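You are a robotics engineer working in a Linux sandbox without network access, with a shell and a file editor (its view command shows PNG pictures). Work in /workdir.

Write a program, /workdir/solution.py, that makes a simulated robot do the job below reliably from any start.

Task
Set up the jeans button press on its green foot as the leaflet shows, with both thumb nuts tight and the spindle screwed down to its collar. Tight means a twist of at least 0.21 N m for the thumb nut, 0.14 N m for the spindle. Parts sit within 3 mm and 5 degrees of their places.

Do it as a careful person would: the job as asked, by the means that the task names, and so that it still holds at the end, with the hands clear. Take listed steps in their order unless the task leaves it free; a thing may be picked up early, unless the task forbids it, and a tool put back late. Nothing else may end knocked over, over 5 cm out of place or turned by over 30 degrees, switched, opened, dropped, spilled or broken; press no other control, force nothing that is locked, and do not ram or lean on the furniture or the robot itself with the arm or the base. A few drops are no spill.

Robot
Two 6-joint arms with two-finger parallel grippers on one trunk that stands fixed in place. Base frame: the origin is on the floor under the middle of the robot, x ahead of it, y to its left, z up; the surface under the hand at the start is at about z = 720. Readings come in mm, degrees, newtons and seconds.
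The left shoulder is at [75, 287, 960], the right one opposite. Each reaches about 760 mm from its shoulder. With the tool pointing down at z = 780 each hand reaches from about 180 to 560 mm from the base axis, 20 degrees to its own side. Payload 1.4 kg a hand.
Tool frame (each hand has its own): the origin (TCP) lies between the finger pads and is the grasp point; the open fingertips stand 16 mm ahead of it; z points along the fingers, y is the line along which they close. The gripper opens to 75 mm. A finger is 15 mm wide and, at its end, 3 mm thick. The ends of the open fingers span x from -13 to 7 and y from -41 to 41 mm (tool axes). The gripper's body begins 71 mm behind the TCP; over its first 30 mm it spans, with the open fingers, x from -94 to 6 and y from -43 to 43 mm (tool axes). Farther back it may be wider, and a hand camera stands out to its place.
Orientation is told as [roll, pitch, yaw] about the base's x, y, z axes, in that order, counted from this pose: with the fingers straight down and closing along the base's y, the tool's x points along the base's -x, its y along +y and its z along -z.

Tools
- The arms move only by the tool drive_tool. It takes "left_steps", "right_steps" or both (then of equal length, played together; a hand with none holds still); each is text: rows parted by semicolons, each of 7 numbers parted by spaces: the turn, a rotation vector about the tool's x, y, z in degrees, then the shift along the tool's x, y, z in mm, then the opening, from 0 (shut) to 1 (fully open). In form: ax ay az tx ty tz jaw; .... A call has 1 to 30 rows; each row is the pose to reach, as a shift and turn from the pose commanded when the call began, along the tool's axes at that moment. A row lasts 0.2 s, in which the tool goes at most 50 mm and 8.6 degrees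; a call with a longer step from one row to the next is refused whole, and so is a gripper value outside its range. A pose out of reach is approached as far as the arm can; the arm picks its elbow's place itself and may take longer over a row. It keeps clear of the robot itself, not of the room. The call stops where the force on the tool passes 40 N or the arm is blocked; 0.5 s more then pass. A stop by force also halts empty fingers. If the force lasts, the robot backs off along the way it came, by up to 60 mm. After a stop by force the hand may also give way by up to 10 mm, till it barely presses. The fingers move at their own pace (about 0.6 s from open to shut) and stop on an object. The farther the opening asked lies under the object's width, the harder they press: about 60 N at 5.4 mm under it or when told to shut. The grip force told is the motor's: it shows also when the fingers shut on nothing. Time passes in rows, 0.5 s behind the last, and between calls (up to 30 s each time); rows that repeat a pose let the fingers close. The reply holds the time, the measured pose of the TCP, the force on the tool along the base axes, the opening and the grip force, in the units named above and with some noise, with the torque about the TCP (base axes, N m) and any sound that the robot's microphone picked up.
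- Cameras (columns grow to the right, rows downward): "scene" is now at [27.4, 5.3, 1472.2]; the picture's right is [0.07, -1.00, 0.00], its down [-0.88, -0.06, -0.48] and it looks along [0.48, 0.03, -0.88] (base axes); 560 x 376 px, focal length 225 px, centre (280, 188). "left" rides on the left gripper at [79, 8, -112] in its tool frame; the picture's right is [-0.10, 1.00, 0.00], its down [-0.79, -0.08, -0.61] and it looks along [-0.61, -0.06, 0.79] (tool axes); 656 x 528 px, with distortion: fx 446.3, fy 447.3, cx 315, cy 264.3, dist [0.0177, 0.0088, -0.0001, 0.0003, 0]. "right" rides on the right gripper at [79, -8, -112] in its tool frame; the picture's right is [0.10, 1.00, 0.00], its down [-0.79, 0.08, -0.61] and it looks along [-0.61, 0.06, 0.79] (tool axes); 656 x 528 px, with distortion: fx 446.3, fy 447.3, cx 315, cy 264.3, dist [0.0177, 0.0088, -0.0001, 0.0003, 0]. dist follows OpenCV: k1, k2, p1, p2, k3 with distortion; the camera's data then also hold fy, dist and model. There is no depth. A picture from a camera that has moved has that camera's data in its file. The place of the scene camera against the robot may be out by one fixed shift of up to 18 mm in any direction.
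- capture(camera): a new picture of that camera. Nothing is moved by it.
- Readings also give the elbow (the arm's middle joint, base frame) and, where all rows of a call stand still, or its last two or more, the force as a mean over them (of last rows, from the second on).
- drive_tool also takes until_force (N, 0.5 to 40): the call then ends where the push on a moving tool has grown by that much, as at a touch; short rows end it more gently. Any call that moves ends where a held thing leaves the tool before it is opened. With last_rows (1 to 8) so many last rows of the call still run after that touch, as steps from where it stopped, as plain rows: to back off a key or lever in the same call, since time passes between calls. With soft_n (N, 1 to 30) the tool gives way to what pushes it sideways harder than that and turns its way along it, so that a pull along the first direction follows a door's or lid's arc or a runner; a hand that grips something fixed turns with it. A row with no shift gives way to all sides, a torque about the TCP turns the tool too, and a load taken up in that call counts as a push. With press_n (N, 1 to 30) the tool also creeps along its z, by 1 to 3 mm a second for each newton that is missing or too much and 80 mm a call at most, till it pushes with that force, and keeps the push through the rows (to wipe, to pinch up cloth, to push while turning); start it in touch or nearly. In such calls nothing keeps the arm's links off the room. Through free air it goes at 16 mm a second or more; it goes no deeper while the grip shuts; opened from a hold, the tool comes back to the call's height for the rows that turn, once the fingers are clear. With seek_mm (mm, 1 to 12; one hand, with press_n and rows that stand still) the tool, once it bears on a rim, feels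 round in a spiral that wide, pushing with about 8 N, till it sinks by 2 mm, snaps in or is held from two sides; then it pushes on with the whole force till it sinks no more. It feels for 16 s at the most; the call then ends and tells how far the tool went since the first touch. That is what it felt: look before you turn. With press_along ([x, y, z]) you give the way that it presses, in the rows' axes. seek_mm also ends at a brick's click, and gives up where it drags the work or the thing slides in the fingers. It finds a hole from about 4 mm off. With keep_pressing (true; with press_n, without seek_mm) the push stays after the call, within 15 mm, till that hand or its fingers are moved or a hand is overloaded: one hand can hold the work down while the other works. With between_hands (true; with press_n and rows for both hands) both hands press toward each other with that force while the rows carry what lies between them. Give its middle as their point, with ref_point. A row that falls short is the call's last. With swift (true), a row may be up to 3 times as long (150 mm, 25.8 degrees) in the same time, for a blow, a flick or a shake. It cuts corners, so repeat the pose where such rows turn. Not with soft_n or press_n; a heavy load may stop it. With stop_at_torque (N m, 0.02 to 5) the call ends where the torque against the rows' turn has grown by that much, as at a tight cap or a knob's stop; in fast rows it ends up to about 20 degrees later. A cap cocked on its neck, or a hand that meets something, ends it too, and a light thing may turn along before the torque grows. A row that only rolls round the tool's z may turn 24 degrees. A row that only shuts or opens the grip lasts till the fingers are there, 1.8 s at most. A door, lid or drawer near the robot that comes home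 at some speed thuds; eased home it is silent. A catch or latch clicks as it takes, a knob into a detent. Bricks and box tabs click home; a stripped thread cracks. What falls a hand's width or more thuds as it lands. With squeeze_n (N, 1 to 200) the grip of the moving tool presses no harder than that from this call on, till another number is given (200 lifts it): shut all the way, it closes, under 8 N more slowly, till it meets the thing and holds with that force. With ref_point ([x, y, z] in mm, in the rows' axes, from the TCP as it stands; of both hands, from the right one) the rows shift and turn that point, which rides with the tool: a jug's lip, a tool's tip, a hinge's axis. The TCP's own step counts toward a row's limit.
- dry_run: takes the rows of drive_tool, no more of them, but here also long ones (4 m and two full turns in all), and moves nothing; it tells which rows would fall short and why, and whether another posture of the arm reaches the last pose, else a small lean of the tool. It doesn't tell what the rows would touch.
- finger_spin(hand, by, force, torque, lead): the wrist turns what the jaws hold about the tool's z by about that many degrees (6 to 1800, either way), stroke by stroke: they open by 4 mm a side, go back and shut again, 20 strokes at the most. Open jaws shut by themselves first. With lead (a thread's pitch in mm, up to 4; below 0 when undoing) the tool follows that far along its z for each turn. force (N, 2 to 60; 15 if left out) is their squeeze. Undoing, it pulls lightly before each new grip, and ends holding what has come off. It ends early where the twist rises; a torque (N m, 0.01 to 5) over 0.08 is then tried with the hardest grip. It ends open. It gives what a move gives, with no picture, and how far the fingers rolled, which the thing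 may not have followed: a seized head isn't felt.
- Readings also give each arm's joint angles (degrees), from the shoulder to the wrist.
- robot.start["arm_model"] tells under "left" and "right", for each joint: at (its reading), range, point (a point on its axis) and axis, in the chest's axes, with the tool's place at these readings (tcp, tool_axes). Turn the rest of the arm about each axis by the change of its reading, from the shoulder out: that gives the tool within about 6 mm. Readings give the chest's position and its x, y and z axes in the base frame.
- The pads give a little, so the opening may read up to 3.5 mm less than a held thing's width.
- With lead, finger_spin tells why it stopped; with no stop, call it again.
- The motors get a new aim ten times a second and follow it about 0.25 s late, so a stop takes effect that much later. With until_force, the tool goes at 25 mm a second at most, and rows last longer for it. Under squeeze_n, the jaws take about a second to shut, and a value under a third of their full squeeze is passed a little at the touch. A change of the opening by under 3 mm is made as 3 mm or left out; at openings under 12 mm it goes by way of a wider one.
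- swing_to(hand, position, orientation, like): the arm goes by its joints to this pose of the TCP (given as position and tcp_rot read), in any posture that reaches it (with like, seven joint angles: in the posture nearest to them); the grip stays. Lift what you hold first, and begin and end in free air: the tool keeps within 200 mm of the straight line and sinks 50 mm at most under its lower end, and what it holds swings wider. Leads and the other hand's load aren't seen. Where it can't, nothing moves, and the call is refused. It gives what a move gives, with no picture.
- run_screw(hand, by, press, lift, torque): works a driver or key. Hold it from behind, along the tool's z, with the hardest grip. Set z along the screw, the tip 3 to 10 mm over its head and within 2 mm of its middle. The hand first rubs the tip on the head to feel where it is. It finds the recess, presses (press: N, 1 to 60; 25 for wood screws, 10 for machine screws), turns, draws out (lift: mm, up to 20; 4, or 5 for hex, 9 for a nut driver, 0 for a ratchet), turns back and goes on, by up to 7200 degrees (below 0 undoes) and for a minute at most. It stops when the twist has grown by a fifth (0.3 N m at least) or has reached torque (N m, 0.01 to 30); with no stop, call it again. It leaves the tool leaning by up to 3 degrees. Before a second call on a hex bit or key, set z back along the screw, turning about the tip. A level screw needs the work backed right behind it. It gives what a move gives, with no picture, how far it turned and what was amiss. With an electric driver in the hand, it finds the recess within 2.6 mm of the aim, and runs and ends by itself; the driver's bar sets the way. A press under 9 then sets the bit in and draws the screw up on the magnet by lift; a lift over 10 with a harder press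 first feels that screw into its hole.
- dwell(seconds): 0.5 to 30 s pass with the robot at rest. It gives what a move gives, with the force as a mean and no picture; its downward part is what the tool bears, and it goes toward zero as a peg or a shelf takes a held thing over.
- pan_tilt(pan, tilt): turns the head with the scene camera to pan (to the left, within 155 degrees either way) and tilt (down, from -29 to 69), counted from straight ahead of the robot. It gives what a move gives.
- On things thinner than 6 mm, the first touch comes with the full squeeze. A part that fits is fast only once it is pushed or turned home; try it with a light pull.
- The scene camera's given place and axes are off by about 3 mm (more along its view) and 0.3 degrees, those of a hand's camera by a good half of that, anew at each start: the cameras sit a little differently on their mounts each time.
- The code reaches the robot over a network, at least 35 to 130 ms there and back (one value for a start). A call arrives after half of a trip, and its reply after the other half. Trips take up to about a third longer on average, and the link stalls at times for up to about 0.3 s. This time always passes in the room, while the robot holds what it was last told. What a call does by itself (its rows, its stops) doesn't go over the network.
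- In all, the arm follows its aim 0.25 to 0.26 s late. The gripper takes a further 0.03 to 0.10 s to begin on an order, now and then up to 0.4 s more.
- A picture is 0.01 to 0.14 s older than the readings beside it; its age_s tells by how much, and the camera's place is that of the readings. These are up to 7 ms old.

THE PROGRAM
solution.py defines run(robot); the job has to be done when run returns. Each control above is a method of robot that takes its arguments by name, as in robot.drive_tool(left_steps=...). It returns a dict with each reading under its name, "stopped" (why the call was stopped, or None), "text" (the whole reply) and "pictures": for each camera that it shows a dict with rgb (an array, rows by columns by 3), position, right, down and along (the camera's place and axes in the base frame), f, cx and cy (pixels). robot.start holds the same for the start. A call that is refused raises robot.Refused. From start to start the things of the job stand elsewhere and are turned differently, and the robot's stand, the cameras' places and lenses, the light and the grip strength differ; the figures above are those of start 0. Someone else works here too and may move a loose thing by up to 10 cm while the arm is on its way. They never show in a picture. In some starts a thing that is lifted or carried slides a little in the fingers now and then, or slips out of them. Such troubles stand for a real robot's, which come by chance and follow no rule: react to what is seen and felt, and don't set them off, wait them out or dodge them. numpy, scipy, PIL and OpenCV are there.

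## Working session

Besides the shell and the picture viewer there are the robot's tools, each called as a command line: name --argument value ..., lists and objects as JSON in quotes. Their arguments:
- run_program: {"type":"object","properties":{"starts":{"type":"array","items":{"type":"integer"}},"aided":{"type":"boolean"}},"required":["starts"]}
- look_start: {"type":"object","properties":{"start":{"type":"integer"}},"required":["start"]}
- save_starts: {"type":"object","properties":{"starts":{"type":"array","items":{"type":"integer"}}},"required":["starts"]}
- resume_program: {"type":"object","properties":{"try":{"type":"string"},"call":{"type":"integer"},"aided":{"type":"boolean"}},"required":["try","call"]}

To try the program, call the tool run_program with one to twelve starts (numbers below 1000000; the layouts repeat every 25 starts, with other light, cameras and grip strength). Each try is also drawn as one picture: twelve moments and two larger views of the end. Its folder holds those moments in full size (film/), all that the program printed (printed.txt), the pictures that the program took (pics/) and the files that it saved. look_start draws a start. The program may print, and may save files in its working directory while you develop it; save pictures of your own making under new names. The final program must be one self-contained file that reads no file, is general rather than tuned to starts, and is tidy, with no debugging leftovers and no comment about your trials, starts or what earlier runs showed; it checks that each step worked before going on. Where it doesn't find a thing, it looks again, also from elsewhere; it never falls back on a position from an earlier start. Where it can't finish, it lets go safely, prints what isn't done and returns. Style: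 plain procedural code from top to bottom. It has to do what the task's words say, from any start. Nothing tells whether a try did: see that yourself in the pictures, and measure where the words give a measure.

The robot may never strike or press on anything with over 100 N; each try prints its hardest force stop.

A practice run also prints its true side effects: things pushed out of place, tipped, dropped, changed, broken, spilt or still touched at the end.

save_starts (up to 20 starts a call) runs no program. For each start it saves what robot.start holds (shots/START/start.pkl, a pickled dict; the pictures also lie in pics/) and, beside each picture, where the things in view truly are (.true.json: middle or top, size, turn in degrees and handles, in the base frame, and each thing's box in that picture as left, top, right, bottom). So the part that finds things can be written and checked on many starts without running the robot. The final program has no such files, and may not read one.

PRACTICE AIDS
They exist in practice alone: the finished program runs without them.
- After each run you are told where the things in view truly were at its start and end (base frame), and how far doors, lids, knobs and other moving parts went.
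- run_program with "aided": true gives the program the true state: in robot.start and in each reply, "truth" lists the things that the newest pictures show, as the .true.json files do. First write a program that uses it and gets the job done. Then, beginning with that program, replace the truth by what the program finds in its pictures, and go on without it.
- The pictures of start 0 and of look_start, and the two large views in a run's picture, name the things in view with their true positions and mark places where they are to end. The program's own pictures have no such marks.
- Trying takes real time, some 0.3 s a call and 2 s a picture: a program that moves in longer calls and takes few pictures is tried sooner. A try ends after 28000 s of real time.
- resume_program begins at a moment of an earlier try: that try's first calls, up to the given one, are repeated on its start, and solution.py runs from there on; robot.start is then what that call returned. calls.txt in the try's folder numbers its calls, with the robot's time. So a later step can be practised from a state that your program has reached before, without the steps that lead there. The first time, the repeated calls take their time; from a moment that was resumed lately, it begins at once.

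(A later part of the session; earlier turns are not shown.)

```bash
cd /workdir; cat src/c_vision.py src/d_survey.py
```

```text
# ---------------------------------------------------------------- pictures

FINGER_FRONT = np.array([(7, 0, -70), (7, 0, 12), (4, 0, 16), (4, 3, 16), (7, 3.5, 12), (7, 4.7, 2),
                         (7, 8, -15), (7, 11, -22), (7, 18, -36), (7, 36, -70)], float)
FINGER_PAD = np.array([(7, 0, -70), (7, 0, 12), (4, 0, 16), (-4, 0, 16), (-7, 0, 13.5), (-22.5, 0, -5),
                       (-76, 0, -70)], float)
FACES = np.r_[[(np.cos(a), np.sin(a), 0) for a in np.arange(24) * np.pi / 12], [(0, 0, 1), (0, 0, -1)]]
FAR_RIM, NEAR_RIM, BOTTOM_RIM, OUTLINE, HOLE_RIM = range(5)
EDGE_WEIGHT = np.array([1, 0.6, 0.7, 1, 0.8])


def ramp(x, zero, one):
    return np.clip((x - zero) / (one - zero), 0, 1)


def camera_pose(picture):
    U, _, V = np.linalg.svd(np.array([picture['right'], picture['down'], picture['along']]).T)
    return pose(U @ V, picture['position'])


def prepare(picture):
    """A view: the picture balanced on the table's white, its colour maps and its lens."""
    rgb = cv2.GaussianBlur(picture['rgb'].astype(np.float32), (0, 0), 0.7)
    pixels = rgb[::4, ::4].reshape(-1, 3)
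    top = pixels.max(1)
    pale = (pixels.min(1) > 0.7 * top) & (top > 70) & (top < 250)
    white = np.median(pixels[pale], 0) if pale.sum() > 200 else np.full(3, 170.0)
    rgb = rgb * (170 / white).astype(np.float32)
    r, g, b = cv2.split(cv2.GaussianBlur(rgb, (0, 0), 0.6))
    level = np.maximum(np.maximum(r, g), b) + 10
    warm = ramp((r - b) / level, 0.18, 0.35) * ramp(g / (r + 1), 0.42, 0.55)
    tint = dict(green=ramp((g - np.maximum(r, 0.85 * b)) / level, 0.07, 0.25), brass=warm, wood=warm,
                red=ramp((r - 1.6 * np.maximum(g, b)) / level, 0.1, 0.35), dark=ramp(level, 200, 20),
                black=ramp(level, 110, 70) * ramp(np.abs(r - g) + np.abs(g - b), 30, 15))
    tint['steel'] = 1 - np.clip(tint['green'] + tint['red'] + warm, 0, 1)
    return dict(rgb=rgb, tint=tint, hidden=np.zeros(r.shape, np.uint8), camera=camera_pose(picture),
                f=np.array([picture['f'], picture.get('fy', picture['f'])]),
                centre=np.array([picture['cx'], picture['cy']]), dist=np.array(picture.get('dist', np.zeros(5)), float))


def project(view, points):
    """Pixels of points given in the camera's frame."""
    x = points[:, :2] / np.maximum(points[:, 2:], 5)
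    r2 = np.minimum((x * x).sum(1, keepdims=True), 2)
    k1, k2, p1, p2, k3 = view['dist']
    x = x * (1 + r2 * (k1 + r2 * (k2 + r2 * k3))) + 2 * x[:, :1] * x[:, 1:] * [p1, p2] + (r2 + 2 * x * x) * [p2, p1]
    return x * view['f'] + view['centre']


def onto_level(view, pixel, z):
    """Where the ray through a pixel meets the height z."""
    x = np.asarray(pixel, float)
    guess = (x - view['centre']) / view['f']
    for _ in range(3):
        guess = guess + (x - project(view, np.array([[*guess * 100, 100]]))[0]) / view['f']
    ray, eye = view['camera'][:3, :3] @ [*guess, 1], view['camera'][:3, 3]
    return eye + ray * (z - eye[2]) / min(ray[2], -0.05)


def fill(image, pixels, value=1):
    cv2.fillPoly(image, [np.round(np.clip(pixels, -5000, 5000) * 16).astype(np.int32)], value, shift=4)


def finger_mask(view, mount, gap):
    """The part of a hand camera's picture that the gripper covers."""
    mask = np.zeros_like(view['hidden'])
    for side in (-1, 1):
        for face in (FINGER_FRONT, FINGER_PAD):
            fill(mask, project(view, apply(inv(mount), (face + [0, gap / 2, 0]) * [1, side, 1])))
    a, b = project(view, apply(inv(mount), [(-35, -60, -48), (-35, 60, -48)]))
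    way = (b - a) / np.linalg.norm(b - a) * 1000
    fill(mask, np.array([a - way, b + way, b + way + [0, 2000], a - way + [0, 2000]]))
    return mask


def outlines(view, model, T):
    """For each prism from the lowest up: itself, the pixels of its top rim and those of its outline."""
    for p in sorted(model, key=lambda p: (p['z'][1], p['kind'] == 'hole')):
        low, top = (project(view, apply(T, np.c_[p['rim'], np.full(len(p['rim']), z)])) for z in p['z'])
        both = top if p['kind'] == 'hole' else np.r_[low, top]
        yield p, top, cv2.convexHull(both.astype(np.float32))[:, 0]


def silhouette(view, model, place):
    mask = np.zeros_like(view['hidden'])
    for _, _, outline in outlines(view, model, inv(view['camera']) @ place):
        fill(mask, outline)
    return mask


def grown(mask, pixels):
    return cv2.dilate(mask, cv2.getStructuringElement(cv2.MORPH_ELLIPSE, (2 * pixels + 1, 2 * pixels + 1)))


def features(rgb):
    """Colour and darkness, all zero on the bare table."""
    r, g, b = cv2.split(rgb)
    total = r + g + b + 45
    return cv2.merge([3 * (r - g) / total, 2 * (g - b) / total, 0.7 * np.clip(1 - total / 555, 0, 1)])


def search(view, model, place, span, yaws=(0,), shrink=2):
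    """Slides a painted model over the picture. Returns the best likeness (1 is perfect) and that place."""
    best = (0.0, place)
    if 'features' not in view:
        seen = (view['hidden'] == 0).astype(np.float32)
        view['features'] = np.dstack([features(view['rgb']) * seen[..., None], seen])
    height, width = view['hidden'].shape
    for yaw in yaws:
        turned = place @ flat(yaw=yaw)
        T = inv(view['camera']) @ turned
        shapes = list(outlines(view, model, T))
        pixels = np.vstack([outline for _, _, outline in shapes])
        band = 3 * shrink
        low = np.maximum(np.floor(pixels.min(0)) - band, -span).astype(int)
        size = (np.minimum(pixels.max(0) + band, [width + span, height + span]) - low).astype(int) // shrink + 1
        if T[2, 3] < 40 or size.min() < 4:
            continue
        canvas = np.full((3 * size[1], 3 * size[0], 4), (170, 170, 170, 0), np.float32)
        for p, top, outline in shapes:
            for face, colour in zip((outline, top), PAINT[p['colour']][::-1]):
                fill(canvas, (face - low + 0.5) * 3 / shrink - 0.5, (*colour, 1))
        canvas = cv2.GaussianBlur(cv2.resize(canvas, tuple(size), interpolation=cv2.INTER_AREA), (0, 0), 1.0 / shrink)
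        wanted = features(canvas[..., :3].copy())
        near = grown((canvas[..., 3] > 0.3).astype(np.uint8), 3).astype(np.float32)
        steps = span // shrink
        corner = np.float32([[1, 0, steps * shrink - low[0]], [0, 1, steps * shrink - low[1]]])
        patch = cv2.warpAffine(view['features'], corner, tuple((size + 2 * steps) * shrink))
        patch = cv2.resize(patch, tuple(size + 2 * steps), interpolation=cv2.INTER_AREA)
        there, energy = patch[..., :3].copy(), (wanted ** 2).sum(2)
        likeness = 2 * cv2.matchTemplate(there, wanted, cv2.TM_CCORR) / (
            cv2.matchTemplate((there ** 2).sum(2), near, cv2.TM_CCORR)
            + cv2.matchTemplate(0.15 + 0.85 * patch[..., 3], energy, cv2.TM_CCORR) + 1e-3)
        row, column = np.unravel_index(likeness.argmax(), likeness.shape)
        if likeness[row, column] > best[0]:
            middle = apply(turned, [0, 0, np.mean(model[0]['z'])])
            pixel = project(view, apply(inv(view['camera']), [middle]))[0] + (np.array([column, row]) - steps) * shrink
            best = (float(likeness[row, column]), flat(*(onto_level(view, pixel, middle[2]) - middle)) @ turned)
    return best


def edges(model, eye):
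    """Points on the edges that show from eye, with their tangents, outward ways, prisms and roles."""
    found = []

    def add(points, tangent, outward, index, role):
        n = len(points)
        found.append(np.c_[points, np.broadcast_to(tangent, (n, 3)), np.broadcast_to(outward, (n, 3)),
                           np.full(n, index), np.broadcast_to(role, n)])

    for index, p in enumerate(model):
        z0, z1 = p['z']
        rim = np.c_[p['rim'], np.full(len(p['rim']), z1)]
        out = np.c_[p['out'], np.zeros(len(rim))]
        along = np.cross([0, 0, 1], out)
        facing = ((eye - rim) * out).sum(1) > 0
        if p['kind'] == 'hole':
            add(rim, along, -out, index, HOLE_RIM)
        if p['kind'] != 'solid':
            continue
        add(rim, along, out, index, np.where(facing, NEAR_RIM, FAR_RIM))
        add(rim[facing] - [0, 0, z1 - z0], along[facing], out[facing], index, BOTTOM_RIM)
        middle = p['at'] - eye[:2]
        if p['lobes'] or np.linalg.norm(np.maximum(np.abs(middle) - p['core'], 0)) < p['radius'] + 1:
            continue
        corners = middle + p['core'] * [(1, 1), (-1, 1), (-1, -1), (1, -1)]
        ahead = np.arctan2(middle[1], middle[0])
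        bearing = wrap(np.arctan2(corners[:, 1], corners[:, 0]) - ahead, 2 * np.pi)
        half = np.arcsin(np.minimum(p['radius'] / np.hypot(*corners.T), 1))
        count = max(2, int((z1 - z0) / 2))
        heights = z0 + (z1 - z0) * (np.arange(count) + 0.5) / count
        for side in (-1, 1):
            k = np.argmax(side * bearing + half)
            angle = ahead + bearing[k] + side * (half[k] + np.pi / 2)
            way = np.array([np.cos(angle), np.sin(angle), 0])
            line = np.c_[np.tile(eye[:2] + corners[k] + p['radius'] * way[:2], (count, 1)), heights]
            add(line, [0, 0, 1], way, index, OUTLINE)
    found = np.vstack(found)
    start, way = found[:, :3] @ FACES.T, (eye - found[:, :3]) @ FACES.T
    way[np.abs(way) < 1e-9] = 1e-9
    shows = np.ones(len(found), bool)
    for index, p in enumerate(model):
        if p['kind'] != 'hole':
            sides = FACES[:24, :2] @ p['at'] + np.abs(FACES[:24, :2]) @ p['core'] + p['radius']
            t = (np.r_[sides, p['z'][1] - 0.2, -p['z'][0] - 0.2] - start) / way
            misses = np.where(way < 0, t, 0).max(1).clip(0) >= np.where(way > 0, t, 1).min(1)
            shows &= misses | (found[:, 9] == index)
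    found = found[shows]
    return found[:, :3], found[:, 3:6], found[:, 6:9], found[:, 9].astype(int), found[:, 10].astype(int)


def sample(image, pixels):
    return cv2.remap(image, pixels.astype(np.float32), None, cv2.INTER_LINEAR, borderMode=cv2.BORDER_REPLICATE)


def match_edges(view, model, T, reach, hidden):
    """Looks across each edge of the model for the picture's edge, up to reach pixels away."""
    points, tangents, outward, index, role = edges(model, inv(T)[:3, 3])
    pixels = project(view, apply(T, points))
    shows = ((pixels > 4) & (pixels < np.array(hidden.shape[::-1]) - 5)).all(1)
    shows[shows] = hidden[tuple(np.round(pixels[shows, ::-1]).astype(int).T)] == 0
    if shows.sum() < 8:
        return None
    points, tangents, outward, index, role, pixels = (a[shows] for a in (points, tangents, outward, index, role, pixels))
    along = project(view, apply(T, points + 0.2 * tangents)) - pixels
    along /= np.linalg.norm(along, axis=1, keepdims=True) + 1e-9
    normal = np.c_[-along[:, 1], along[:, 0]]
    normal[((project(view, apply(T, points + 0.2 * outward)) - pixels) * normal).sum(1) < 0] *= -1
    steps = np.arange(-2 * reach - 6, 2 * reach + 7) * 0.5
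    grid = pixels[:, None] + steps[None, :, None] * normal[:, None]
    profile = sum(sample(view['rgb'], grid + k * along[:, None]) for k in (-1.2, 0, 1.2)) / 3
    slope = np.linalg.norm(profile[:, 7:-5] - profile[:, 5:-7], axis=2)
    contrast = slope / ((profile[:, 7:-5] + profile[:, 5:-7]).mean(2) / 2 + 30)
    likely = np.ones_like(slope)
    for i in np.unique(index):
        p, mine = model[i], index == i
        dark_hole = p['kind'] == 'hole' and p['colour'] == 'black'
        tint = sample(view['tint']['dark' if dark_hole else p['colour']], grid[mine])
        inside, outside = tint[:, 1:-11], tint[:, 11:-1]
        if dark_hole:
            likely[mine] = np.clip(0.15 + 4 * (outside - inside), 0.1, 1)
        elif p['colour'] == 'steel':
            likely[mine] = np.clip(0.6 + inside - outside, 0.1, 1)
        else:
            likely[mine] = np.where(role[mine, None] == NEAR_RIM, 0.7 * np.minimum(inside, outside),
                                    np.clip(1.75 * inside - 1.5 * outside, 0, 1))
    peak = np.zeros_like(slope, bool)
    peak[:, 1:-1] = (slope[:, 1:-1] >= slope[:, :-2]) & (slope[:, 1:-1] > slope[:, 2:])
    steps = steps[6:-6]
    score = peak * likely * contrast / (contrast + 0.12) * np.exp(-0.5 * (steps / (0.8 * reach)) ** 2)
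    score *= sample(hidden, grid[:, 6:-6]) == 0
    rows, best = np.arange(len(score)), score.argmax(1).clip(1, len(steps) - 2)
    before, at, after = (slope[rows, best + k] for k in (-1, 0, 1))
    shift = steps[best] + 0.25 * np.clip((before - after) / np.minimum(before - 2 * at + after, -1e-6), -1, 1)
    weight = np.where(score[rows, best] > 0.08, np.minimum(score[rows, best] / 0.5, 1), 0) * EDGE_WEIGHT[role]
    return dict(points=points, normal=normal, pixels=pixels + shift[:, None] * normal, weight=weight, index=index)


def edge_errors(view, T, match):
    """How far each matched edge lies from the model's, and how that changes with the model's pose."""
    points = apply(T, match['points'])
    scaled = match['normal'] * view['f']
    z = points[:, 2:]
    slope = np.c_[scaled / z, -(scaled * points[:, :2]).sum(1, keepdims=True) / z ** 2] @ T[:3, :3]
    errors = ((match['pixels'] - project(view, points)) * match['normal']).sum(1)
    return errors, np.c_[slope, np.radians(np.cross(match['points'], slope))]


def fit(view, model, expected, sigma, start=None, reaches=(10, 6, 4, 3, 2), hidden=None):
    """The place at which the model's edges lie on the picture's. Sigma tells how sure the expected place is."""
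    hidden = view['hidden'] if hidden is None else hidden
    prior = np.diag(1 / np.square(np.array(sigma, float)))
    T0 = inv(view['camera']) @ expected
    T = T0 if start is None else inv(view['camera']) @ start
    for reach in reaches:
        match = match_edges(view, model, T, reach, hidden)
        if match is None:
            return dict(place=expected, good=0, share=0.0)
        for scale in (0.6, 0.35, 0.25):
            errors, J = edge_errors(view, T, match)
            weight = match['weight'] / (1 + (errors / max(scale * reach, 0.5)) ** 2) ** 2 / max(1, 0.1 * reach ** 2)
            info = J.T @ (J * weight[:, None])
            T = T @ twist(np.linalg.solve(info + prior, J.T @ (weight * errors) - prior @ untwist(inv(T0) @ T)))
    good = (np.abs(edge_errors(view, T, match)[0]) < 1) & (match['weight'] > 0)
    view.setdefault('drawn', []).append((T, match, good))  #D
    return dict(place=view['camera'] @ T, info=info, good=int(good.sum()), share=good.mean())


# ---------------------------------------------------------------- finding things with the head camera

def blobs(view):
    """The coloured patches within the arms' range: their colour, middle and area in square mm."""
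    tint = view['tint']
    red = tint['red'] > 0.3
    for colour, mask in (('green', tint['green'] > 0.4), ('red', red),
                         ('warm', (tint['wood'] > 0.3) & (grown(red.astype(np.uint8), 2) == 0))):
        closed = cv2.morphologyEx(mask.astype(np.uint8), cv2.MORPH_CLOSE, np.ones((3, 3), np.uint8))
        _, _, stats, middles = cv2.connectedComponentsWithStats(closed)
        for area, pixel in zip(stats[1:, 4], middles[1:]):
            middle = onto_level(view, pixel, TABLE + 15)
            scale = np.linalg.norm(middle - view['camera'][:3, 3]) / view['f'][0]
            if middle[0] > 150 and min(np.hypot(*(middle - arm_base(hand))[:2]) for hand in SIDE) < 820:
                yield colour, middle, area * scale ** 2


# What a patch may be: name, colour, least and most area, turn after which it looks the same.
SIGHTS = [('foot', 'green', 6000, 26000, 180), ('bridge', 'green', 1200, 9000, 180), ('sleeve', 'red', 150, 2600, 0),
          ('nut', 'warm', 150, 2200, 0), ('full block', 'warm', 3500, 18000, 360),
          ('plate on rest', 'warm', 250, 6000, 180)]


def sightings(view):
    """What the head camera sees, the best likeness first: (likeness, name, place)."""
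    seen = []
    for colour, middle, area in blobs(view):
        for name, wanted, least, most, period in SIGHTS:
            if colour != wanted or not least < area < most:
                continue
            likeness, place = search(view, MODELS[name], flat(*middle[:2], TABLE), 12 if period else 3,
                                     range(0, max(period, 1), 15), 1)
            if period and likeness > 0.5:
                likeness, place = search(view, MODELS[name], place, 2, range(-9, 10, 3), 1)
            seen.append((likeness, name, place))
    kept = []
    for sight in sorted(seen, key=lambda s: -s[0]):
        if sight[0] > 0.55 and all(apart(sight[2], other[2]) > 24 for other in kept):
            kept.append(sight)
    return kept


CELL = 5.0
MAP_CORNER, MAP_SIZE = np.array([0.0, -900.0]), (200, 360)


def cells(points):
    return np.clip(np.round((points[..., :2] - MAP_CORNER) / CELL).astype(int), 0, np.array(MAP_SIZE) - 1)


def map_surroundings(view, known):
    """Distance maps to the low and to the tall things that are no part of the job: trays, cards and walls."""
    grey = view['rgb'].mean(2)
    lines = cv2.morphologyEx(grey, cv2.MORPH_BLACKHAT, np.ones((5, 5), np.uint8)) > 7
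    bare = (grey > 105) & (np.ptp(view['rgb'], axis=2) < 22) & ~lines
    for model, place in known:
        bare |= grown(silhouette(view, model, place), 5) > 0
    bare = cv2.morphologyEx(bare.astype(np.uint8), cv2.MORPH_OPEN, np.ones((9, 9), np.uint8))
    ground = np.c_[np.indices(MAP_SIZE).reshape(2, -1).T * CELL + MAP_CORNER, np.full(np.prod(MAP_SIZE), TABLE)]
    free = sample(bare, project(view, apply(inv(view['camera']), ground)).reshape(*MAP_SIZE, 2))
    own = [place[:2, 3] for _, place in known] + [(x, y) for x in (0, 300) for y in (-400, 400)]
    cv2.fillConvexPoly(free, cv2.convexHull(cells(np.array(own))[:, ::-1].astype(np.int32)), 1)
    labels = cv2.connectedComponents(free, connectivity=4)[1]
    _, labels, stats, _ = cv2.connectedComponentsWithStats((labels != labels[tuple(cells(known[0][1][:2, 3]))]).astype(np.uint8))
    tall = (stats[:, 2:4].max(1) * CELL > 300)[labels] & (labels > 0)
    return [cv2.distanceTransform((~mask).astype(np.uint8), cv2.DIST_L2, 5) * CELL for mask in (labels > 0, tall)]
```

```bash
cd /workdir; cat src/e_calib.py src/f_motion.py src/g_plan.py
```

```text
# ---------------------------------------------------------------- where the hands truly are

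# The unknown errors: for each arm six joint offsets and the camera's seat, then the foot's x, y, yaw and z.
OFFSETS = {'left': slice(0, 6), 'right': slice(12, 18)}
SEATS = {'left': slice(6, 12), 'right': slice(18, 24)}
ERROR_SIZES = np.r_[np.tile([0.8, 0.8, 1.2, 2.2, 1.3, 2.7, 1.7, 1.7, 2.2, 0.22, 0.22, 0.22], 2), 14, 14, 3, 2]
GIVE = np.array([0, 0.04, 0, 0.55, 0.2, 0.1])   # degrees for each N m, not shown in the readings


def sag(hand, q):
    """How far the joints give under the arm's weight and its load."""
    T, axes, points = chain(hand, q)
    centres = np.array([(points[1] + points[2]) / 2, (points[2] + points[3]) / 2, points[3], points[4],
                        points[4] + 70 * T[:3, 2], apply(T, [79, 0, -112]), T[:3, 3]])
    masses = np.array([1.3, 1.0, 0.45, 0.4, 0.65, 0.08, STATE['load'][hand]])
    levers = np.cross(axes[:, None], centres[None] - points[:, None])[..., 2]
    return -9.81e-3 * GIVE * ((levers * (np.arange(6)[:, None] <= [1, 2, 3, 4, 5, 5, 5])) @ masses)


def read_pose(hand):
    reply = STATE['reply']
    R = Rotation.from_euler('xyz', reply[hand + '_tcp_rot'], degrees=True).as_matrix()
    return pose(R @ DOWN, reply[hand + '_position'])


def true_joints(hand, read):
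    q = joints(hand, read)
    return q + STATE['errors'][OFFSETS[hand]] + sag(hand, q)


def read_joints(hand, T):
    q = joints(hand, T) - STATE['errors'][OFFSETS[hand]]
    return q - sag(hand, q)


def tool(hand):
    return chain(hand, true_joints(hand, read_pose(hand)))[0]


def mount(hand):
    return STATE['mount'][hand] @ twist(STATE['errors'][SEATS[hand]])


def foot_place():
    x, y, yaw, z = STATE['errors'][24:]
    return STATE['foot'] @ flat(x, y, z, yaw)


def swings(axes, points, T):
    """How T moves, in its own frame, for each degree about each of the axes."""
    return np.r_[T[:3, :3].T @ np.radians(np.cross(axes, T[:3, 3] - points)).T, T[:3, :3].T @ axes.T]


def solve_errors():
    """Finds the errors with which all pictures of the foot agree best."""
    for step in range(4):
        normal = np.diag(1 / ERROR_SIZES ** 2)
        pull = -normal @ STATE['errors']
        foot = foot_place()
        for hand, q, seen, info in STATE['foot views']:
            T, axes, points = chain(hand, q + STATE['errors'][OFFSETS[hand]])
            camera = T @ mount(hand)
            by_joints = swings(axes, points, foot)
            J = np.zeros((6, 28))
            J[:, OFFSETS[hand]] = by_joints
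            J[:, SEATS[hand]] = np.c_[np.r_[foot[:3, :3].T @ camera[:3, :3], np.zeros((3, 3))],
                                      swings(camera[:3, :3].T, camera[:3, 3], foot)]
            J[[0, 1, 5, 2], [24, 25, 26, 27]] = -1
            miss = untwist(inv(foot) @ camera @ seen)
            noise = 0.08 ** 2 * by_joints @ by_joints.T + np.diag([0.2, 0.2, 0.2, 0.05, 0.05, 0.05]) ** 2
            weight = np.linalg.inv(np.linalg.inv(info + 1e-4 * np.eye(6)) + noise)
            if step > 1:
                weight /= 1 + miss @ weight @ miss / 30
            normal += J.T @ weight @ J
            pull -= J.T @ weight @ miss
        STATE['errors'] = STATE['errors'] + np.linalg.solve(normal, pull)


def look(hand):
    """A view from the hand's camera, placed where the camera truly is."""
    STATE['reply'] = STATE['robot'].dwell(seconds=0.5)
    view = prepare(STATE['robot'].capture(camera=hand)['pictures'][hand])
    view['joints'] = true_joints(hand, view['camera'] @ inv(STATE['mount'][hand]))
    view['tool'] = chain(hand, view['joints'])[0]
    view['camera'] = view['tool'] @ mount(hand)
    view['hidden'] = grown(finger_mask(view, mount(hand), gap_of(hand)), 6)
    keep(hand, view)  #D
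    return view


# ---------------------------------------------------------------- moving

FULL_GAP = 75.0
FRICTION = np.array([0.2, 0.8, 0.55, 0.5, 0.55, 0.42])   # degrees by which a moving joint trails its command
STIFFNESS = np.array([1.5, 1.5, 1.5, 0.2, 0.2, 0.2])      # N m for each degree
CLEAR_Z = TABLE + 165   # with the TCP this high, an empty hand passes over everything


def gap_of(hand):
    return STATE['reply'][hand + '_finger_gap']


def between(A, B, share):
    step = untwist(inv(A) @ B)
    return A @ twist(step * share)


def line(A, B, step=30.0):
    """Poses on the straight way from A to B."""
    way = untwist(inv(A) @ B)
    count = int(max(1, np.ceil(np.linalg.norm(way[:3]) / step), np.ceil(np.linalg.norm(way[3:]) / 6.5)))
    return [between(A, B, (i + 1) / count) for i in range(count)]


def drive(hand, commands, gap=None, **options):
    """Sends poses as the motors read them. Returns why the robot stopped early, or None."""
    STATE['gap'][hand] = STATE['gap'][hand] if gap is None else float(np.clip(gap, 0, FULL_GAP))
    poses = []
    for command in commands:
        last = poses[-1] if poses else STATE['command'][hand]
        way = untwist(inv(last) @ command)
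        poses += line(last, command) if np.linalg.norm(way[:3]) > 48 or np.linalg.norm(way[3:]) > 8.3 else [command]
    while poses:
        start, rows = STATE['command'][hand], []
        while poses and len(rows) < 30 and not (rows and np.linalg.norm(rows[-1][3:]) > 165):
            rows.append(untwist(inv(start) @ poses.pop(0)))
        text = '; '.join(' '.join('%.4f' % v for v in (*row[3:], *row[:3], STATE['gap'][hand] / FULL_GAP)) for row in rows)
        reply = STATE['reply'] = STATE['robot'].drive_tool(**{hand + '_steps': text}, **options)
        STATE['command'][hand] = start @ twist(rows[-1])
        trace(hand, options)  #D
        if reply['stopped'] or 'press_n' in options:
            STATE['command'][hand] = read_pose(hand)
            STATE['adrift'].add(hand)
        if reply['stopped']:
            return reply['stopped']
    return None


def follow(hand, path, gap=None, push=0.0, **options):
    """Leads the tool through true poses. The commands run ahead by each joint's friction, and down by push."""
    start = joints(hand, read_pose(hand))
    bias = STATE['bias'][hand]
    lead = joints(hand, STATE['command'][hand]) - start
    last, way, commands = start.copy(), np.zeros(6), []
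    for T in path:
        q = read_joints(hand, T)
        moves = np.abs(q - last) > 0.04
        way[moves], last[moves] = np.sign(q - last)[moves], q[moves]
        slack = moves & ((lead - bias) * way < 0.6 * FRICTION)
        lead[slack] = (bias + 0.85 * FRICTION * way)[slack]
        if push or STATE['pushing'][hand] or np.abs(q - start).max() > 6:
            lead = bias + FRICTION * way
        commands.append(flat(z=-push) @ chain(hand, last + lead)[0])
    stopped = drive(hand, commands, gap, **options)
    STATE['pushing'][hand] = push
    return stopped


def bear(hand, mass):
    """Notes a new load, for which the commands have to run higher."""
    T, axes, points = chain(hand, joints(hand, read_pose(hand)))
    levers = np.cross(axes, T[:3, 3] - points)[:, 2]
    STATE['bias'][hand] += 9.81e-3 * (mass - STATE['load'][hand]) * levers / STIFFNESS
    STATE['load'][hand] = mass


def learn_bias(hand, before):
    """After a move through free air: how far each joint that moved hangs beside its command."""
    q = joints(hand, read_pose(hand))
    moved_by = q - before
    hang = joints(hand, STATE['command'][hand]) - q - FRICTION * np.sign(moved_by)
    STATE['bias'][hand] += np.where(np.abs(moved_by) > 0.5, 0.3 * (hang - STATE['bias'][hand]), 0)


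def glide(hand, path, gap=None):
    """A move through free air."""
    before = joints(hand, read_pose(hand))
    if len(path) > 1:
        before = read_joints(hand, path[max(0, len(path) - 3)])
    stopped = follow(hand, path, gap)
    if stopped:
        raise Trouble('the %s hand was stopped: %s' % (hand, stopped))
    learn_bias(hand, before)


def move(hand, goal, gap=None, step=30.0):
    glide(hand, line(tool(hand), goal, step), gap)


def settle(hand, goal, tolerance, point=(0, 0, 0), tries=4):
    """Nudges the tool until a point that rides with it is within tolerance of its goal, sideways."""
    for attempt in range(tries + 1):
        miss = apply(tool(hand), point) - apply(goal, point)
        askew = np.linalg.norm(untwist(inv(goal) @ tool(hand))[3:])
        if attempt == tries or np.hypot(*miss[:2]) < tolerance and abs(miss[2]) < 2.5 * tolerance and askew < 0.9 * tolerance + 0.1:
            break
        move(hand, goal)
    say('    settled', attempt, miss, round(askew, 2))  #D


def resync(hand):
    """After a stop or a press the commanded pose is unknown, so it is set anew. Only in free air."""
    if hand in STATE['adrift']:
        T = read_pose(hand)
        angles = Rotation.from_matrix(T[:3, :3] @ DOWN).as_euler('xyz', degrees=True)
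        try:
            STATE['reply'] = STATE['robot'].swing_to(hand=hand, position=T[:3, 3].tolist(), orientation=angles.tolist())
        except STATE['robot'].Refused:
            return
        STATE['command'][hand] = T
        STATE['adrift'].discard(hand)
        STATE['bias'][hand] *= 0


def raised(hand, T, z):
    """The pose at height z or above, drawn toward the shoulder as far as the reach demands."""
    T = flat(z=max(0, z - T[2, 3])) @ T
    inward = apply(flat(yaw=heading(hand, T[:3, 3])), [-8, 0, 0])
    for _ in range(12):
        if joints(hand, T)[2] > JOINT_LOW[2] + 6:
            break
        T = flat(*inward) @ T
    return T


def travel(hand, goal, gap=None, z=CLEAR_Z):
    """Goes up to height z, over by the joints and down to the goal."""
    here = tool(hand)
    up, over = raised(hand, here, z), raised(hand, goal, z)
    path = line(here, up) if up[2, 3] > here[2, 3] + 3 else []
    if hand in STATE['adrift']:
        if path:
            glide(hand, path)
        resync(hand)
        up, path = tool(hand), []
    a, b = joints(hand, up), joints(hand, over)
    count = int(np.ceil(max(np.abs(b - a).max() / 5, np.linalg.norm(up[:3, 3] - over[:3, 3]) / 35, 1)))
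    for share in np.arange(1, count + 1) / count:
        path.append(raised(hand, chain(hand, a + (b - a) * share)[0], z - 5))
    if over[2, 3] > goal[2, 3] + 1:
        path += line(over, goal)
    glide(hand, path, gap)


def park(hand):
    """Takes the hand out of the head camera's view and the other hand's way."""
    rest = pose(aim(25 * SIDE[hand], 0), [250, 440 * SIDE[hand], 1010])
    if np.linalg.norm(tool(hand)[:3, 3] - rest[:3, 3]) > 40:
        travel(hand, rest, z=CLEAR_Z + 45)


def set_fingers(hand, gap, squeeze=None):
    options = {} if squeeze is None else dict(squeeze_n=squeeze)
    drive(hand, [STATE['command'][hand]] * 2, gap, **options)


# ---------------------------------------------------------------- choosing a grip

# width: between the fingers. tip: height of the fingertips over the part's own origin. period: the turn after
# which the same grip fits again (0: any). below: how far the part hangs under its origin. spare: opening to spare.
PARTS = {
    'die': dict(width=28, tip=3, period=0, below=13, spare=16, squeeze=30, mass=0.08),
    'sleeve': dict(width=26, tip=23, period=0, below=0, spare=18, squeeze=15, mass=0.02),
    'plate': dict(width=32, tip=0, period=180, below=12, spare=18, squeeze=200, mass=0.45),
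    'bridge': dict(width=32, tip=3, period=180, below=0, spare=18, squeeze=200, mass=0.2),
    'nut': dict(width=28, tip=3, period=0, below=0, spare=18, squeeze=30, mass=0.07),
    'spindle': dict(width=43, tip=22, period=60, below=44, spare=22, squeeze=200, mass=0.08),
}
PAD_MIDDLE = np.array([0.0, 0.0, 8.0])


def gripper_points(gap):
    """Points on the surface of the fingers, the body, the wrist and the camera, in the tool's frame."""
    if gap not in STATE['clouds']:
        points = []
        for z in np.linspace(16, -58, 22):
            back = np.interp(-z, [-16, -13.5, 5, 26, 42, 55], [-4, -7, -22, -40, -60, -94])
            front = np.interp(-z, [-16, -12], [4, 7])
            thick = np.interp(-z, [-16, -2, 15, 22, 36, 58], [3, 4.7, 8, 11, 18, 28])
            for x in np.linspace(back, front, int((front - back) / 5) + 2):
                across = np.linspace(0, thick, int(thick / 5) + 2 if x in (back, front) else 2)
                points += [(x, side * (gap / 2 + y), z) for side in (-1, 1) for y in across]
        points += [(x, y, -58) for x in np.arange(-94, 8, 6) for y in np.arange(-gap / 2, gap / 2, 6)]
        points += [(x, y, z) for z in (-71, -85, -101) for x in np.linspace(-94, 6, 15) for y in np.linspace(-43, 43, 13)
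                   if x in (-94, 6) or abs(y) == 43]
        points += [(-44 + 36 * np.cos(a), 36 * np.sin(a), z) for z in range(-110, -210, -12) for a in np.arange(0, 6.2, 0.3)]
        points += [(x, y, -108) for x in range(0, 66, 7) for y in (-16, -8, 0, 8, 16)]
        points += [(x, y, z) for x in range(64, 104, 7) for y in range(-24, 25, 8) for z in (-102, -118, -134)]
        STATE['clouds'][gap] = np.array(points, float)
    return STATE['clouds'][gap]


def clearance(T, gap, things):
    """The least distance between the gripper at T and the things, or the table beyond the fingertips."""
    local = gripper_points(round(gap))
    points = apply(T, local)
    least = points[local[:, 2] < -40, 2].min() - TABLE - 4
    for model, place in things:
        top = place[2, 3] + max(p['z'][1] for p in model)
        near = points[(points[:, 2] < top + 12) & (np.hypot(*(points[:, :2] - place[:2, 3]).T) < 130)]
        if len(near):
            near = apply(inv(place), near)
            for p in model:
                if p['kind'] != 'hole':
                    beside = np.hypot(*np.maximum(np.abs(near[:, :2] - p['at']) - p['core'], 0).T) - p['radius']
                    least = min(least, np.maximum(beside, near[:, 2] - p['z'][1]).min())
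    return least


def grip_pose(name, place, yaw, tilt):
    """The tool's pose that holds the upright part at place."""
    R = aim(yaw, tilt)
    depth = -min((R @ [4, 0, 16])[2], (R @ [7, 0, 12])[2])
    return pose(R, [*(place[:3, 3] - R @ PAD_MIDDLE)[:2], place[2, 3] + PARTS[name]['tip'] + depth])


def grip_yaws(name, place):
    return yaw_of(place) + np.arange(0, 360, PARTS[name]['period'] or 10)


def ease(hand, T, rise, gap, things):
    """Rates a tool pose, with the way up from it: 0 where it can't be used, 1 where all is roomy."""
    spare = min(room(hand, T), room(hand, flat(z=rise) @ T))
    if spare <= 0:
        return 0.0
    return float(ramp(spare, -8, 24) * ramp(clearance(T, gap, things), 0.5, 7))


def best_yaw(hand, name, place, tilt, rise, gap, things):
    """The easiest way to hold a part at place with this tilt: (ease, yaw)."""
    rated = []
    for yaw in grip_yaws(name, place):
        off = abs(wrap(yaw - heading(hand, place[:3, 3])))
        rated.append((ease(hand, grip_pose(name, place, yaw, tilt), rise, gap, things) * (1 - off / 600), yaw))
    return max(rated)


def stroke_range(hand, name, place, tilt, rise, things):
    """The widest range of yaws through which the hand can turn a part at place: (from, to), clockwise."""
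    gap = PARTS[name]['width'] + 14
    best, start = (0, 0), None
    for yaw in heading(hand, place[:3, 3]) + np.arange(110, -111, -10):
        if ease(hand, grip_pose(name, place, yaw, tilt), rise, gap, things) < 0.12:
            start = None
        else:
            start = yaw if start is None else start
            best = max(best, (start, yaw), key=lambda r: r[0] - r[1])
    return best


def plan_grip(name, place, seat, rise, hands=tuple(SIDE)):
    """The best way to take a part from place to seat: its hand, tilt and yaws; None if there is none."""
    part = PARTS[name]
    press, others = press_things(), loose_things(but=place)
    best = dict(ease=0.0)
    for hand in hands:
        for tilt in range(5, 56, 5):
            taking, yaw = best_yaw(hand, name, place, tilt, part['below'] + 30, part['width'] + part['spare'], press + others)
            if taking <= best['ease']:
                continue
            if name in ('nut', 'spindle'):
                seat_yaw, last = stroke_range(hand, name, seat, tilt, rise, press + others)
                putting = ramp(seat_yaw - last, 20, 200)
            else:
                putting, seat_yaw = best_yaw(hand, name, flat(z=3) @ seat, tilt, rise, part['width'] + 5, press + others)
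            total = taking * putting * (1 - abs(tilt - 15) / 120)
            if total > best['ease']:
                best = dict(ease=total, hand=hand, tilt=tilt, yaw=yaw, seat_yaw=seat_yaw)
    return best if best['ease'] else None


def viewpoint(hand, point, yaw, tilt, z):
    """A tool pose at height z from which the camera sees point just beyond the fingertips."""
    R = aim(yaw, tilt)
    seat = STATE['mount'][hand]
    ray, eye = R @ seat[:3, :3] @ [0, -0.22, 1], R @ seat[:3, 3]
    return pose(R, point - eye + ray * (z + eye[2] - point[2]) / ray[2])


def best_viewpoint(hand, point, yaw, tilt, z):
    """The viewpoint within reach that is nearest to this yaw and tilt."""
    ahead = heading(hand, point)
    options = [(abs(wrap(y - yaw)) + 2 * abs(t - tilt), y, t) for y in [yaw, *(ahead + np.arange(-90, 91, 15))]
               for t in range(0, 45, 5)]
    for _, y, t in sorted(options):
        T = viewpoint(hand, point, y, t, z)
        if room(hand, T) > 8 and np.hypot(*apply(T, [79, 0, -112])[:2]) > 190:
            return T
    return None
```

```bash
cd /workdir; cat src/h_task.py src/z_debug.py; cat show.py tr.py t_map.py; ls runs | tail -30
```

```text
# ---------------------------------------------------------------- what stands where

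KIT = {'bridge': 1, 'sleeve': 2, 'nut': 2, 'full block': 1, 'plate on rest': 1}


def press_things():
    """The foot and the parts that are on it, as (model, place)."""
    foot = foot_place()
    return [(MODELS['foot'], foot)] + [(MODELS[name], foot @ seat) for name, seat in STATE['fitted']]


def loose_things(but=None):
    return [(MODELS[name], place) for _, name, place in STATE['loose'] if but is None or apart(place, but) > 15
            or name.endswith('block')]


def head_view():
    view = prepare(STATE['robot'].capture(camera='scene')['pictures']['scene'])
    view['camera'] = STATE['head shift'] @ view['camera']
    keep('scene', view)  #D
    return view


def survey():
    """Parks both hands and notes the loose things that the head camera sees."""
    for hand in SIDE:
        park(hand)
    seen = [s for s in sightings(head_view()) if np.abs(apply(inv(foot_place()), s[2][:3, 3])[:2] / [100, 60]).max() > 1]
    STATE['loose'] = [s for name, count in KIT.items() for s in [s for s in seen if s[1] == name][:count - sum(n == name for n, _ in STATE['fitted'])]]
    say('survey', [(n, round(l, 2), T[:2, 3].round()) for l, n, T in STATE['loose']])  #D


def see_foot(hand, first):
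    """Measures the foot with the hand's camera and adds that to the calibration."""
    view = look(hand)
    _, place = search(view, MODELS['foot'], foot_place(), 120 if first else 40, (-6, 0, 6) if first else (0,), 4)
    found = fit(view, MODELS['foot'], place, [30, 30, 30, 8, 8, 8], reaches=(20, 14, 10, 6, 4, 3, 2))
    say('  foot', hand, round(found['share'], 2), found['good'], untwist(inv(foot_place()) @ found['place']))  #D
    if found['share'] < 0.5 or found['good'] < 80:
        return False
    STATE['foot views'].append((hand, view['joints'] - STATE['errors'][OFFSETS[hand]],
                                inv(view['camera']) @ found['place'], found['info']))
    solve_errors()
    return True


def calibrate(hand):
    """Looks at the foot from several sides."""
    good = 0
    for swing, tilt, rise in ((0, 15, 30), (-35, 35, 0), (-75, 10, 0), (-20, 0, 20), (35, 35, 0), (75, 10, 0), (0, 25, 60),
                              (-50, 20, 60), (50, 20, 60)):
        middle = apply(foot_place(), [0, 0, 25])
        T = best_viewpoint(hand, middle, heading(hand, middle) + swing, tilt, CLEAR_Z + rise)
        if T is not None and good < 6:
            travel(hand, T, FULL_GAP)
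            good += see_foot(hand, good == 0)
    park(hand)
    return good >= 3


def find_foot():
    for hand in SIDE:
        park(hand)
    STATE['reply'] = STATE['robot'].pan_tilt(pan=0, tilt=58)
    seen = [s for s in sightings(head_view()) if s[1] == 'foot']
    STATE['foot'] = seen[0][2]
    for hand in SIDE:
        calibrate(hand)
    STATE['head shift'] = flat(*(foot_place()[:2, 3] - STATE['foot'][:2, 3]))
    say('errors', STATE['errors'], 'foot', foot_place()[:3, 3])  #D


# ---------------------------------------------------------------- taking a part

def holder(name):
    """What the part is seen as while it waits: that model's name, and the part's place in it."""
    return {'die': ('full block', flat(DIE_X, 0, BLOCK_TOP)), 'spindle': ('block with spindle', flat(SPINDLE_X, 0, COLLAR_Z)),
            'plate': ('plate on rest', flat(z=REST_TOP))}.get(name, (name, flat()))


def hiding(view, place, things):
    """The mask of the view, widened by the things that stand between the camera and place."""
    hidden = view['hidden'].copy()
    eye = view['camera']
    for model, where in things:
        if apart(where, place) > 40 and apart(where, eye) < apart(place, eye) and apply(inv(eye), where[:3, 3])[2] > 90:
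            hidden |= grown(silhouette(view, model, where), 3)
    return hidden


def locate(view, name, expected, span):
    """The place of a thing that stands on the table near where it is expected, or None."""
    model, is_round = MODELS[name], name in ('sleeve', 'nut')
    likeness, start = search(view, model, expected, span, (0,) if is_round else (-8, -4, 0, 4, 8), 2 if is_round else 4)
    hidden = hiding(view, start, press_things() + loose_things(but=expected))
    found = fit(view, model, start, [8, 8, 2.5, 0.3, 0.3, 0.01 if is_round else 5], reaches=(12, 8, 6, 4, 3, 2), hidden=hidden)
    say('  locate', name, round(likeness, 2), round(found['share'], 2), found['good'], found['place'][:3, 3], untwist(inv(expected) @ found['place']))  #D
    return found['place'] if likeness > 0.5 and found['share'] > 0.4 and found['good'] > 25 else None


def in_hand(view, name, held, sigma):
    """Measures how the part lies in the tool's frame."""
    found = fit(view, MODELS[name], view['tool'] @ held, sigma, reaches=(8, 6, 4, 3, 2))
    now = inv(view['tool']) @ found['place']
    say('  in hand', name, round(found['share'], 2), found['good'], untwist(inv(held) @ now), 'y', now[1, 3].round(1))  #D
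    return now


def take(name, seat, rise):
    """Picks the part up. Returns the plan, with the part's pose in the tool's frame."""
    part = PARTS[name]
    seen_as, inside = holder(name)
    survey()
    places = [T for _, n, T in STATE['loose'] if n == seen_as or 'block' in n and 'block' in seen_as]
    plans = [(plan_grip(name, T @ inside, seat, rise), T) for T in places]
    plan, place = max(((p, T) for p, T in plans if p), key=lambda pair: pair[0]['ease'])
    say('plan', name, plan)  #D
    hand, gap = plan['hand'], part['width'] + part['spare']
    travel(hand, best_viewpoint(hand, apply(place, [0, 0, 15]), plan['yaw'], 0, CLEAR_Z), FULL_GAP)
    place = locate(look(hand), seen_as, place, 60)
    plan = plan_grip(name, place @ inside, seat, rise, [hand])
    grip = grip_pose(name, place @ inside, plan['yaw'], plan['tilt'])
    travel(hand, raised(hand, grip, grip[2, 3] + 42))
    view = look(hand)
    place = locate(view, seen_as, place, 24) @ inside
    if part['period']:
        plan['yaw'] = yaw_of(place) + part['period'] * round((plan['yaw'] - yaw_of(place)) / part['period'])
    grip = grip_pose(name, place, plan['yaw'], plan['tilt'])
    move(hand, flat(z=22) @ grip, gap)
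    move(hand, flat(z=4) @ grip, step=10)
    settle(hand, grip, 1.3)
    set_fingers(hand, 0, part['squeeze'])
    held = inv(tool(hand)) @ place
    say('  gripped', gap_of(hand), STATE['reply'][hand + '_gripper_force'], untwist(inv(grip) @ tool(hand)))  #D
    bear(hand, part['mass'])
    move(hand, flat(z=part['below'] + 22) @ tool(hand), step=8)
    plan['held'] = in_hand(look(hand), name, held, [2, 2, 1.5, 1, 1, 1 if part['period'] else 0.01])
    return plan


# ---------------------------------------------------------------- putting a part on the press

def see_press(view, name, held):
    """The foot's place as it shows in this view."""
    hidden = view['hidden'] | grown(silhouette(view, MODELS[name], view['tool'] @ held), 4)
    model = list(MODELS['foot'])
    for fitted, seat in STATE['fitted']:
        model += [dict(p, kind='cover') for p in moved(MODELS[fitted], seat[0, 3], seat[2, 3]) if p['kind'] != 'hole']
    found = fit(view, model, foot_place(), [1.5, 1.5, 1.5, 0.15, 0.15, 0.2], reaches=(6, 4, 3, 2), hidden=hidden)
    say('  press', round(found['share'], 2), found['good'], untwist(inv(foot_place()) @ found['place']))  #D
    return found['place']


def holding_at(name, held, seat, yaw):
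    """The tool's pose, facing about yaw, with which the held part is at seat."""
    period = PARTS[name]['period'] if name != 'spindle' else 0
    turn_by = yaw - yaw_of(seat @ inv(held))
    return seat @ flat(yaw=period * round(turn_by / period) if period else turn_by) @ inv(held)


def lower(hand, goal, force=9):
    """Goes straight down to goal or until something is in the way. Returns the height that is left."""
    follow(hand, line(flat(z=tool(hand)[2, 3] - goal[2, 3]) @ goal, goal, 4), until_force=force)
    left = tool(hand)[2, 3] - goal[2, 3]
    say('  lowered, left', round(left, 1), (tool(hand)[:3, 3] - goal[:3, 3])[:2], STATE['reply'][hand + '_wrist_force'], (STATE['reply']['stopped'] or '')[:60])  #D
    return left


def seek(hand, width):
    down = (read_pose(hand)[:3, :3].T @ [0, 0, -1]).tolist()
    before = tool(hand)  #D
    drive(hand, [STATE['command'][hand]] * 3, press_n=8, seek_mm=width, press_along=down)
    say('  seek', tool(hand)[:3, 3] - before[:3, 3], STATE['reply']['text'].split('time_s')[0])  #D


def bring(name, plan, seat, rise):
    """Carries the part to rise above its seat. Returns the tool's pose that would seat it."""
    hand, part = plan['hand'], PARTS[name]
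    goal = holding_at(name, plan['held'], foot_place() @ seat, plan['seat_yaw'])
    travel(hand, flat(z=rise + 6) @ goal, z=CLEAR_Z + part['below'] + part['tip'])
    for _ in range(2):
        view = look(hand)
        plan['held'] = in_hand(view, name, plan['held'], [1, 1, 1, 0.7, 0.7, 0.7 if part['period'] else 0.01])
        goal = holding_at(name, plan['held'], see_press(view, name, plan['held']) @ seat, plan['seat_yaw'])
        settle(hand, flat(z=rise) @ goal, 0.8, apply(plan['held'], [0, 0, -part['below']]))
    return goal


def put_on(name, seat, rises):
    plan = take(name, foot_place() @ seat, rises[0])
    hand, part = plan['hand'], PARTS[name]
    goal = bring(name, plan, seat, rises[0])
    for rise in rises[1:] + (0,):
        stage = flat(z=rise) @ goal
        for _ in range(2):
            if lower(hand, stage) < 2.5 or not STATE['reply']['stopped']:
                break
            seek(hand, 3)
        if rise:
            settle(hand, stage, 0.8, plan['held'][:3, 3])
    lower(hand, flat(z=-3) @ goal)
    bear(hand, 0.0)
    set_fingers(hand, part['width'] + 5)
    move(hand, flat(z=25) @ tool(hand), step=10)
    STATE['fitted'].append((name, seat))
    look(hand)  #D


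def start_state(robot):
    STATE.clear()
    STATE.update({'robot': robot, 'reply': robot.start, 'errors': np.zeros(28), 'foot views': [], 'head shift': flat(),
                  'adrift': set(), 'clouds': {}, 'fitted': [], 'loose': []})
    STATE['command'] = {hand: read_pose(hand) for hand in SIDE}
    STATE['mount'] = {hand: inv(read_pose(hand)) @ camera_pose(robot.start['pictures'][hand]) for hand in SIDE}
    STATE['gap'] = {hand: FULL_GAP for hand in SIDE}
    STATE['load'] = {hand: 0.0 for hand in SIDE}
    STATE['pushing'] = {hand: 0.0 for hand in SIDE}
    STATE['bias'] = {hand: np.zeros(6) for hand in SIDE}
    STATE['adrift'] = set(SIDE)


def run(robot):
    start_state(robot)
    find_foot()
    put_on('die', flat(z=FOOT_TOP), (17,))
    for x in (-POST_X, POST_X):
        put_on('sleeve', flat(x, 0, FOOT_TOP), (104, 74))
    put_on('plate', flat(z=FOOT_TOP + 36), (68, 38))
    put_on('bridge', flat(z=POST_TOP), (32,))
    survey()
    pickle.dump(snapshot(), open('state.pkl', 'wb'))  #D


import pickle, time
np.set_printoptions(precision=1, suppress=True, linewidth=220)
def drawn(view, scale=1, last=9):
    im=np.clip(view['rgb'][:,:,::-1],0,255).astype(np.uint8); im=cv2.resize(im,None,fx=scale,fy=scale,interpolation=cv2.INTER_CUBIC)
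    cs,_=cv2.findContours(cv2.resize(view['hidden'],None,fx=scale,fy=scale),cv2.RETR_LIST,cv2.CHAIN_APPROX_NONE); cv2.drawContours(im,cs,-1,(255,128,0),1)
    for T,M,good in view.get('drawn',[])[-last:]:
        uv=(project(view,apply(T,M['points']))+.5)*scale-.5
        for p,g in zip(uv,good): cv2.circle(im,tuple(int(round(x)) for x in p),1,(0,255,255) if g else (255,0,255),-1)
    return im[::-1,::-1].copy()
import copy, traceback
KEPT=[]
def say(*a):
    print('[%d %.0f]'%(CALLS[0],STATE['reply']['time_s']),*[round(float(x),2) if isinstance(x,(float,np.floating)) else ({k:round(float(v),2) if isinstance(v,(float,np.floating)) else v for k,v in x.items()} if isinstance(x,dict) else x) for x in a])
CALLS=[0]; TRACE=[]; TRUTH=[None]; RAW=[None]
def trace(hand,options):
    r=STATE['reply']; TRACE.append(dict(call=CALLS[0],hand=hand,cmd=STATE['command'][hand].copy(),read=read_pose(hand),tool=tool(hand),options=options,F=r[hand+'_wrist_force'],T=r[hand+'_torque'],gap=gap_of(hand),grip=r[hand+'_gripper_force'],stopped=r['stopped'],t=r['time_s'],text=r['text'].split('time_s')[0]))
    if 'sound' in r['text'] or 'heard' in r['text']: say('   SOUND',[l for l in r['text'].splitlines() if 'sound' in l or 'heard' in l])
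def keep(hand,view):
    KEPT.append((CALLS[0],hand,view,RAW[0],TRUTH[0],gap_of(hand) if hand in SIDE else 0))
class Spy:
    def __init__(s,r): s.r=r; s.start=r.start; s.Refused=r.Refused
    def __getattr__(s,n):
        def f(**k):
            out=getattr(s.r,n)(**k); CALLS[0]+=1
            if n=='capture': RAW[0]=out['pictures'][k['camera']]; TRUTH[0]=out.get('truth')
            return out
        return f
def snapshot():
    return copy.deepcopy({k:v for k,v in STATE.items() if k not in('robot','reply','clouds')})
def debug_run(f):
    def g(robot):
        try: f(Spy(robot))
        except Exception: print(traceback.format_exc()[-1200:])
        pickle.dump(dict(trace=TRACE,state=snapshot(),views=[dict(call=c,hand=h,raw={k:x for k,x in raw.items() if k!='rgb'},truth=t,gap=gp,camera=v['camera'],tool=v.get('tool'),joints=v.get('joints'),drawn=[(T,dict(points=M['points'].astype(np.float32)),g) for T,M,g in v.get('drawn',[])],hidden=np.packbits(v['hidden'])) for c,h,v,raw,t,gp in KEPT]),open('log.pkl','wb'))
    return g
run=debug_run(run)
from dev import *
import sys,glob,os
def load(run):
    d=glob.glob('/workdir/runs/'+run+'*')[0] if not os.path.isdir('/workdir/runs/'+run) else '/workdir/runs/'+run
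    L=pickle.load(open(d+'/log.pkl','rb'))
    fs=sorted([f for f in glob.glob(d+'/pics/*.png') if not os.path.basename(f).startswith('000_')],key=lambda f:int(os.path.basename(f).split('_')[0]))
    for v,f in zip(L['views'],fs[-len(L['views']):]): v['file']=f
    return d,L
def get(d,v):
    f=v['file']
    V=prepare(dict(v['raw'],rgb=cv2.imread(f)[:,:,::-1])); V['camera']=v['camera']; V['tool']=v['tool']; V['drawn']=v['drawn']
    V['hidden']=np.unpackbits(v['hidden'])[:V['hidden'].size].reshape(V['hidden'].shape); return V
if __name__=='__main__':
    d,L=load(sys.argv[1]); ims=[]
    for c in sys.argv[2:]:
        v=min(L['views'],key=lambda v:abs(v['call']-int(c))); im=drawn(get(d,v))
        im=im[110:528,70:590].copy() if v['hand']!='scene' else cv2.resize(im[::-1,::-1],(520,418))
        cv2.putText(im,str(v['call']),(5,20),0,0.7,(0,0,255),2); ims.append(im)
    n=3 if len(ims)>4 or len(ims)==3 else 2
    while len(ims)%n: ims.append(ims[0]*0)
    cv2.imwrite('/workdir/v/a.png',np.vstack([np.hstack(ims[i:i+n]) for i in range(0,len(ims),n)]))
from show import *
np.set_printoptions(precision=2,suppress=True,linewidth=220,formatter={'float':lambda x:'%5.2f'%x})
d,L=load(sys.argv[1]); a,b=int(sys.argv[2]),int(sys.argv[3]); prev={}
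for t in L['trace']:
    h=t['hand']; q=joints(h,t['read']); c=joints(h,t['cmd'])
    if a<=t['call']<=b and h in prev: print(t['call'],'dc',c-prev[h][1],'dq',q-prev[h][0],'lag',c-q,t['tool'][:3,3].round(1))
    prev[h]=(q,c)
from dev import *
ims=[]
for s in (0,1,3,5,8,10):
    L=pickle.load(open(f'runs/006_start{s}/log.pkl','rb')); r=L[1][2]; V=prepare(r['pictures']['scene']); S=[x for x in sightings(V)][:8]
    S=sorted(S,key=lambda x:x[1]!='foot'); low,tall=map_surroundings(V,[(MODELS[n],T) for l,n,T in S if l>0.8])
    ground = np.c_[np.indices(MAP_SIZE).reshape(2, -1).T * CELL + MAP_CORNER, np.full(np.prod(MAP_SIZE), TABLE)]
    im=sample(V['rgb'], project(V, apply(inv(V['camera']), ground)).reshape(*MAP_SIZE, 2))[:,:,::-1].clip(0,255)
    im[tall==0]*=[.6,.6,1.2]; im[(low==0)&(tall>0)]*=[1.3,.7,.5]; ims.append(im[::-1,::-1].clip(0,255).astype(np.uint8))
cv2.imwrite('v/a.png',cv2.resize(np.vstack([np.hstack(ims[i:i+2]) for i in (0,2,4)]),None,fx=2,fy=2))
002_start1
004_start0
005_start0
006_start0
006_start1
006_start10
006_start11
006_start2
006_start3
006_start4
006_start5
006_start6
006_start7
006_start8
006_start9
007_start0
007_start3
007_start5
007_start7
008_start0
009_start0
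010_start0
011_start0
012_start0
013_start0
```

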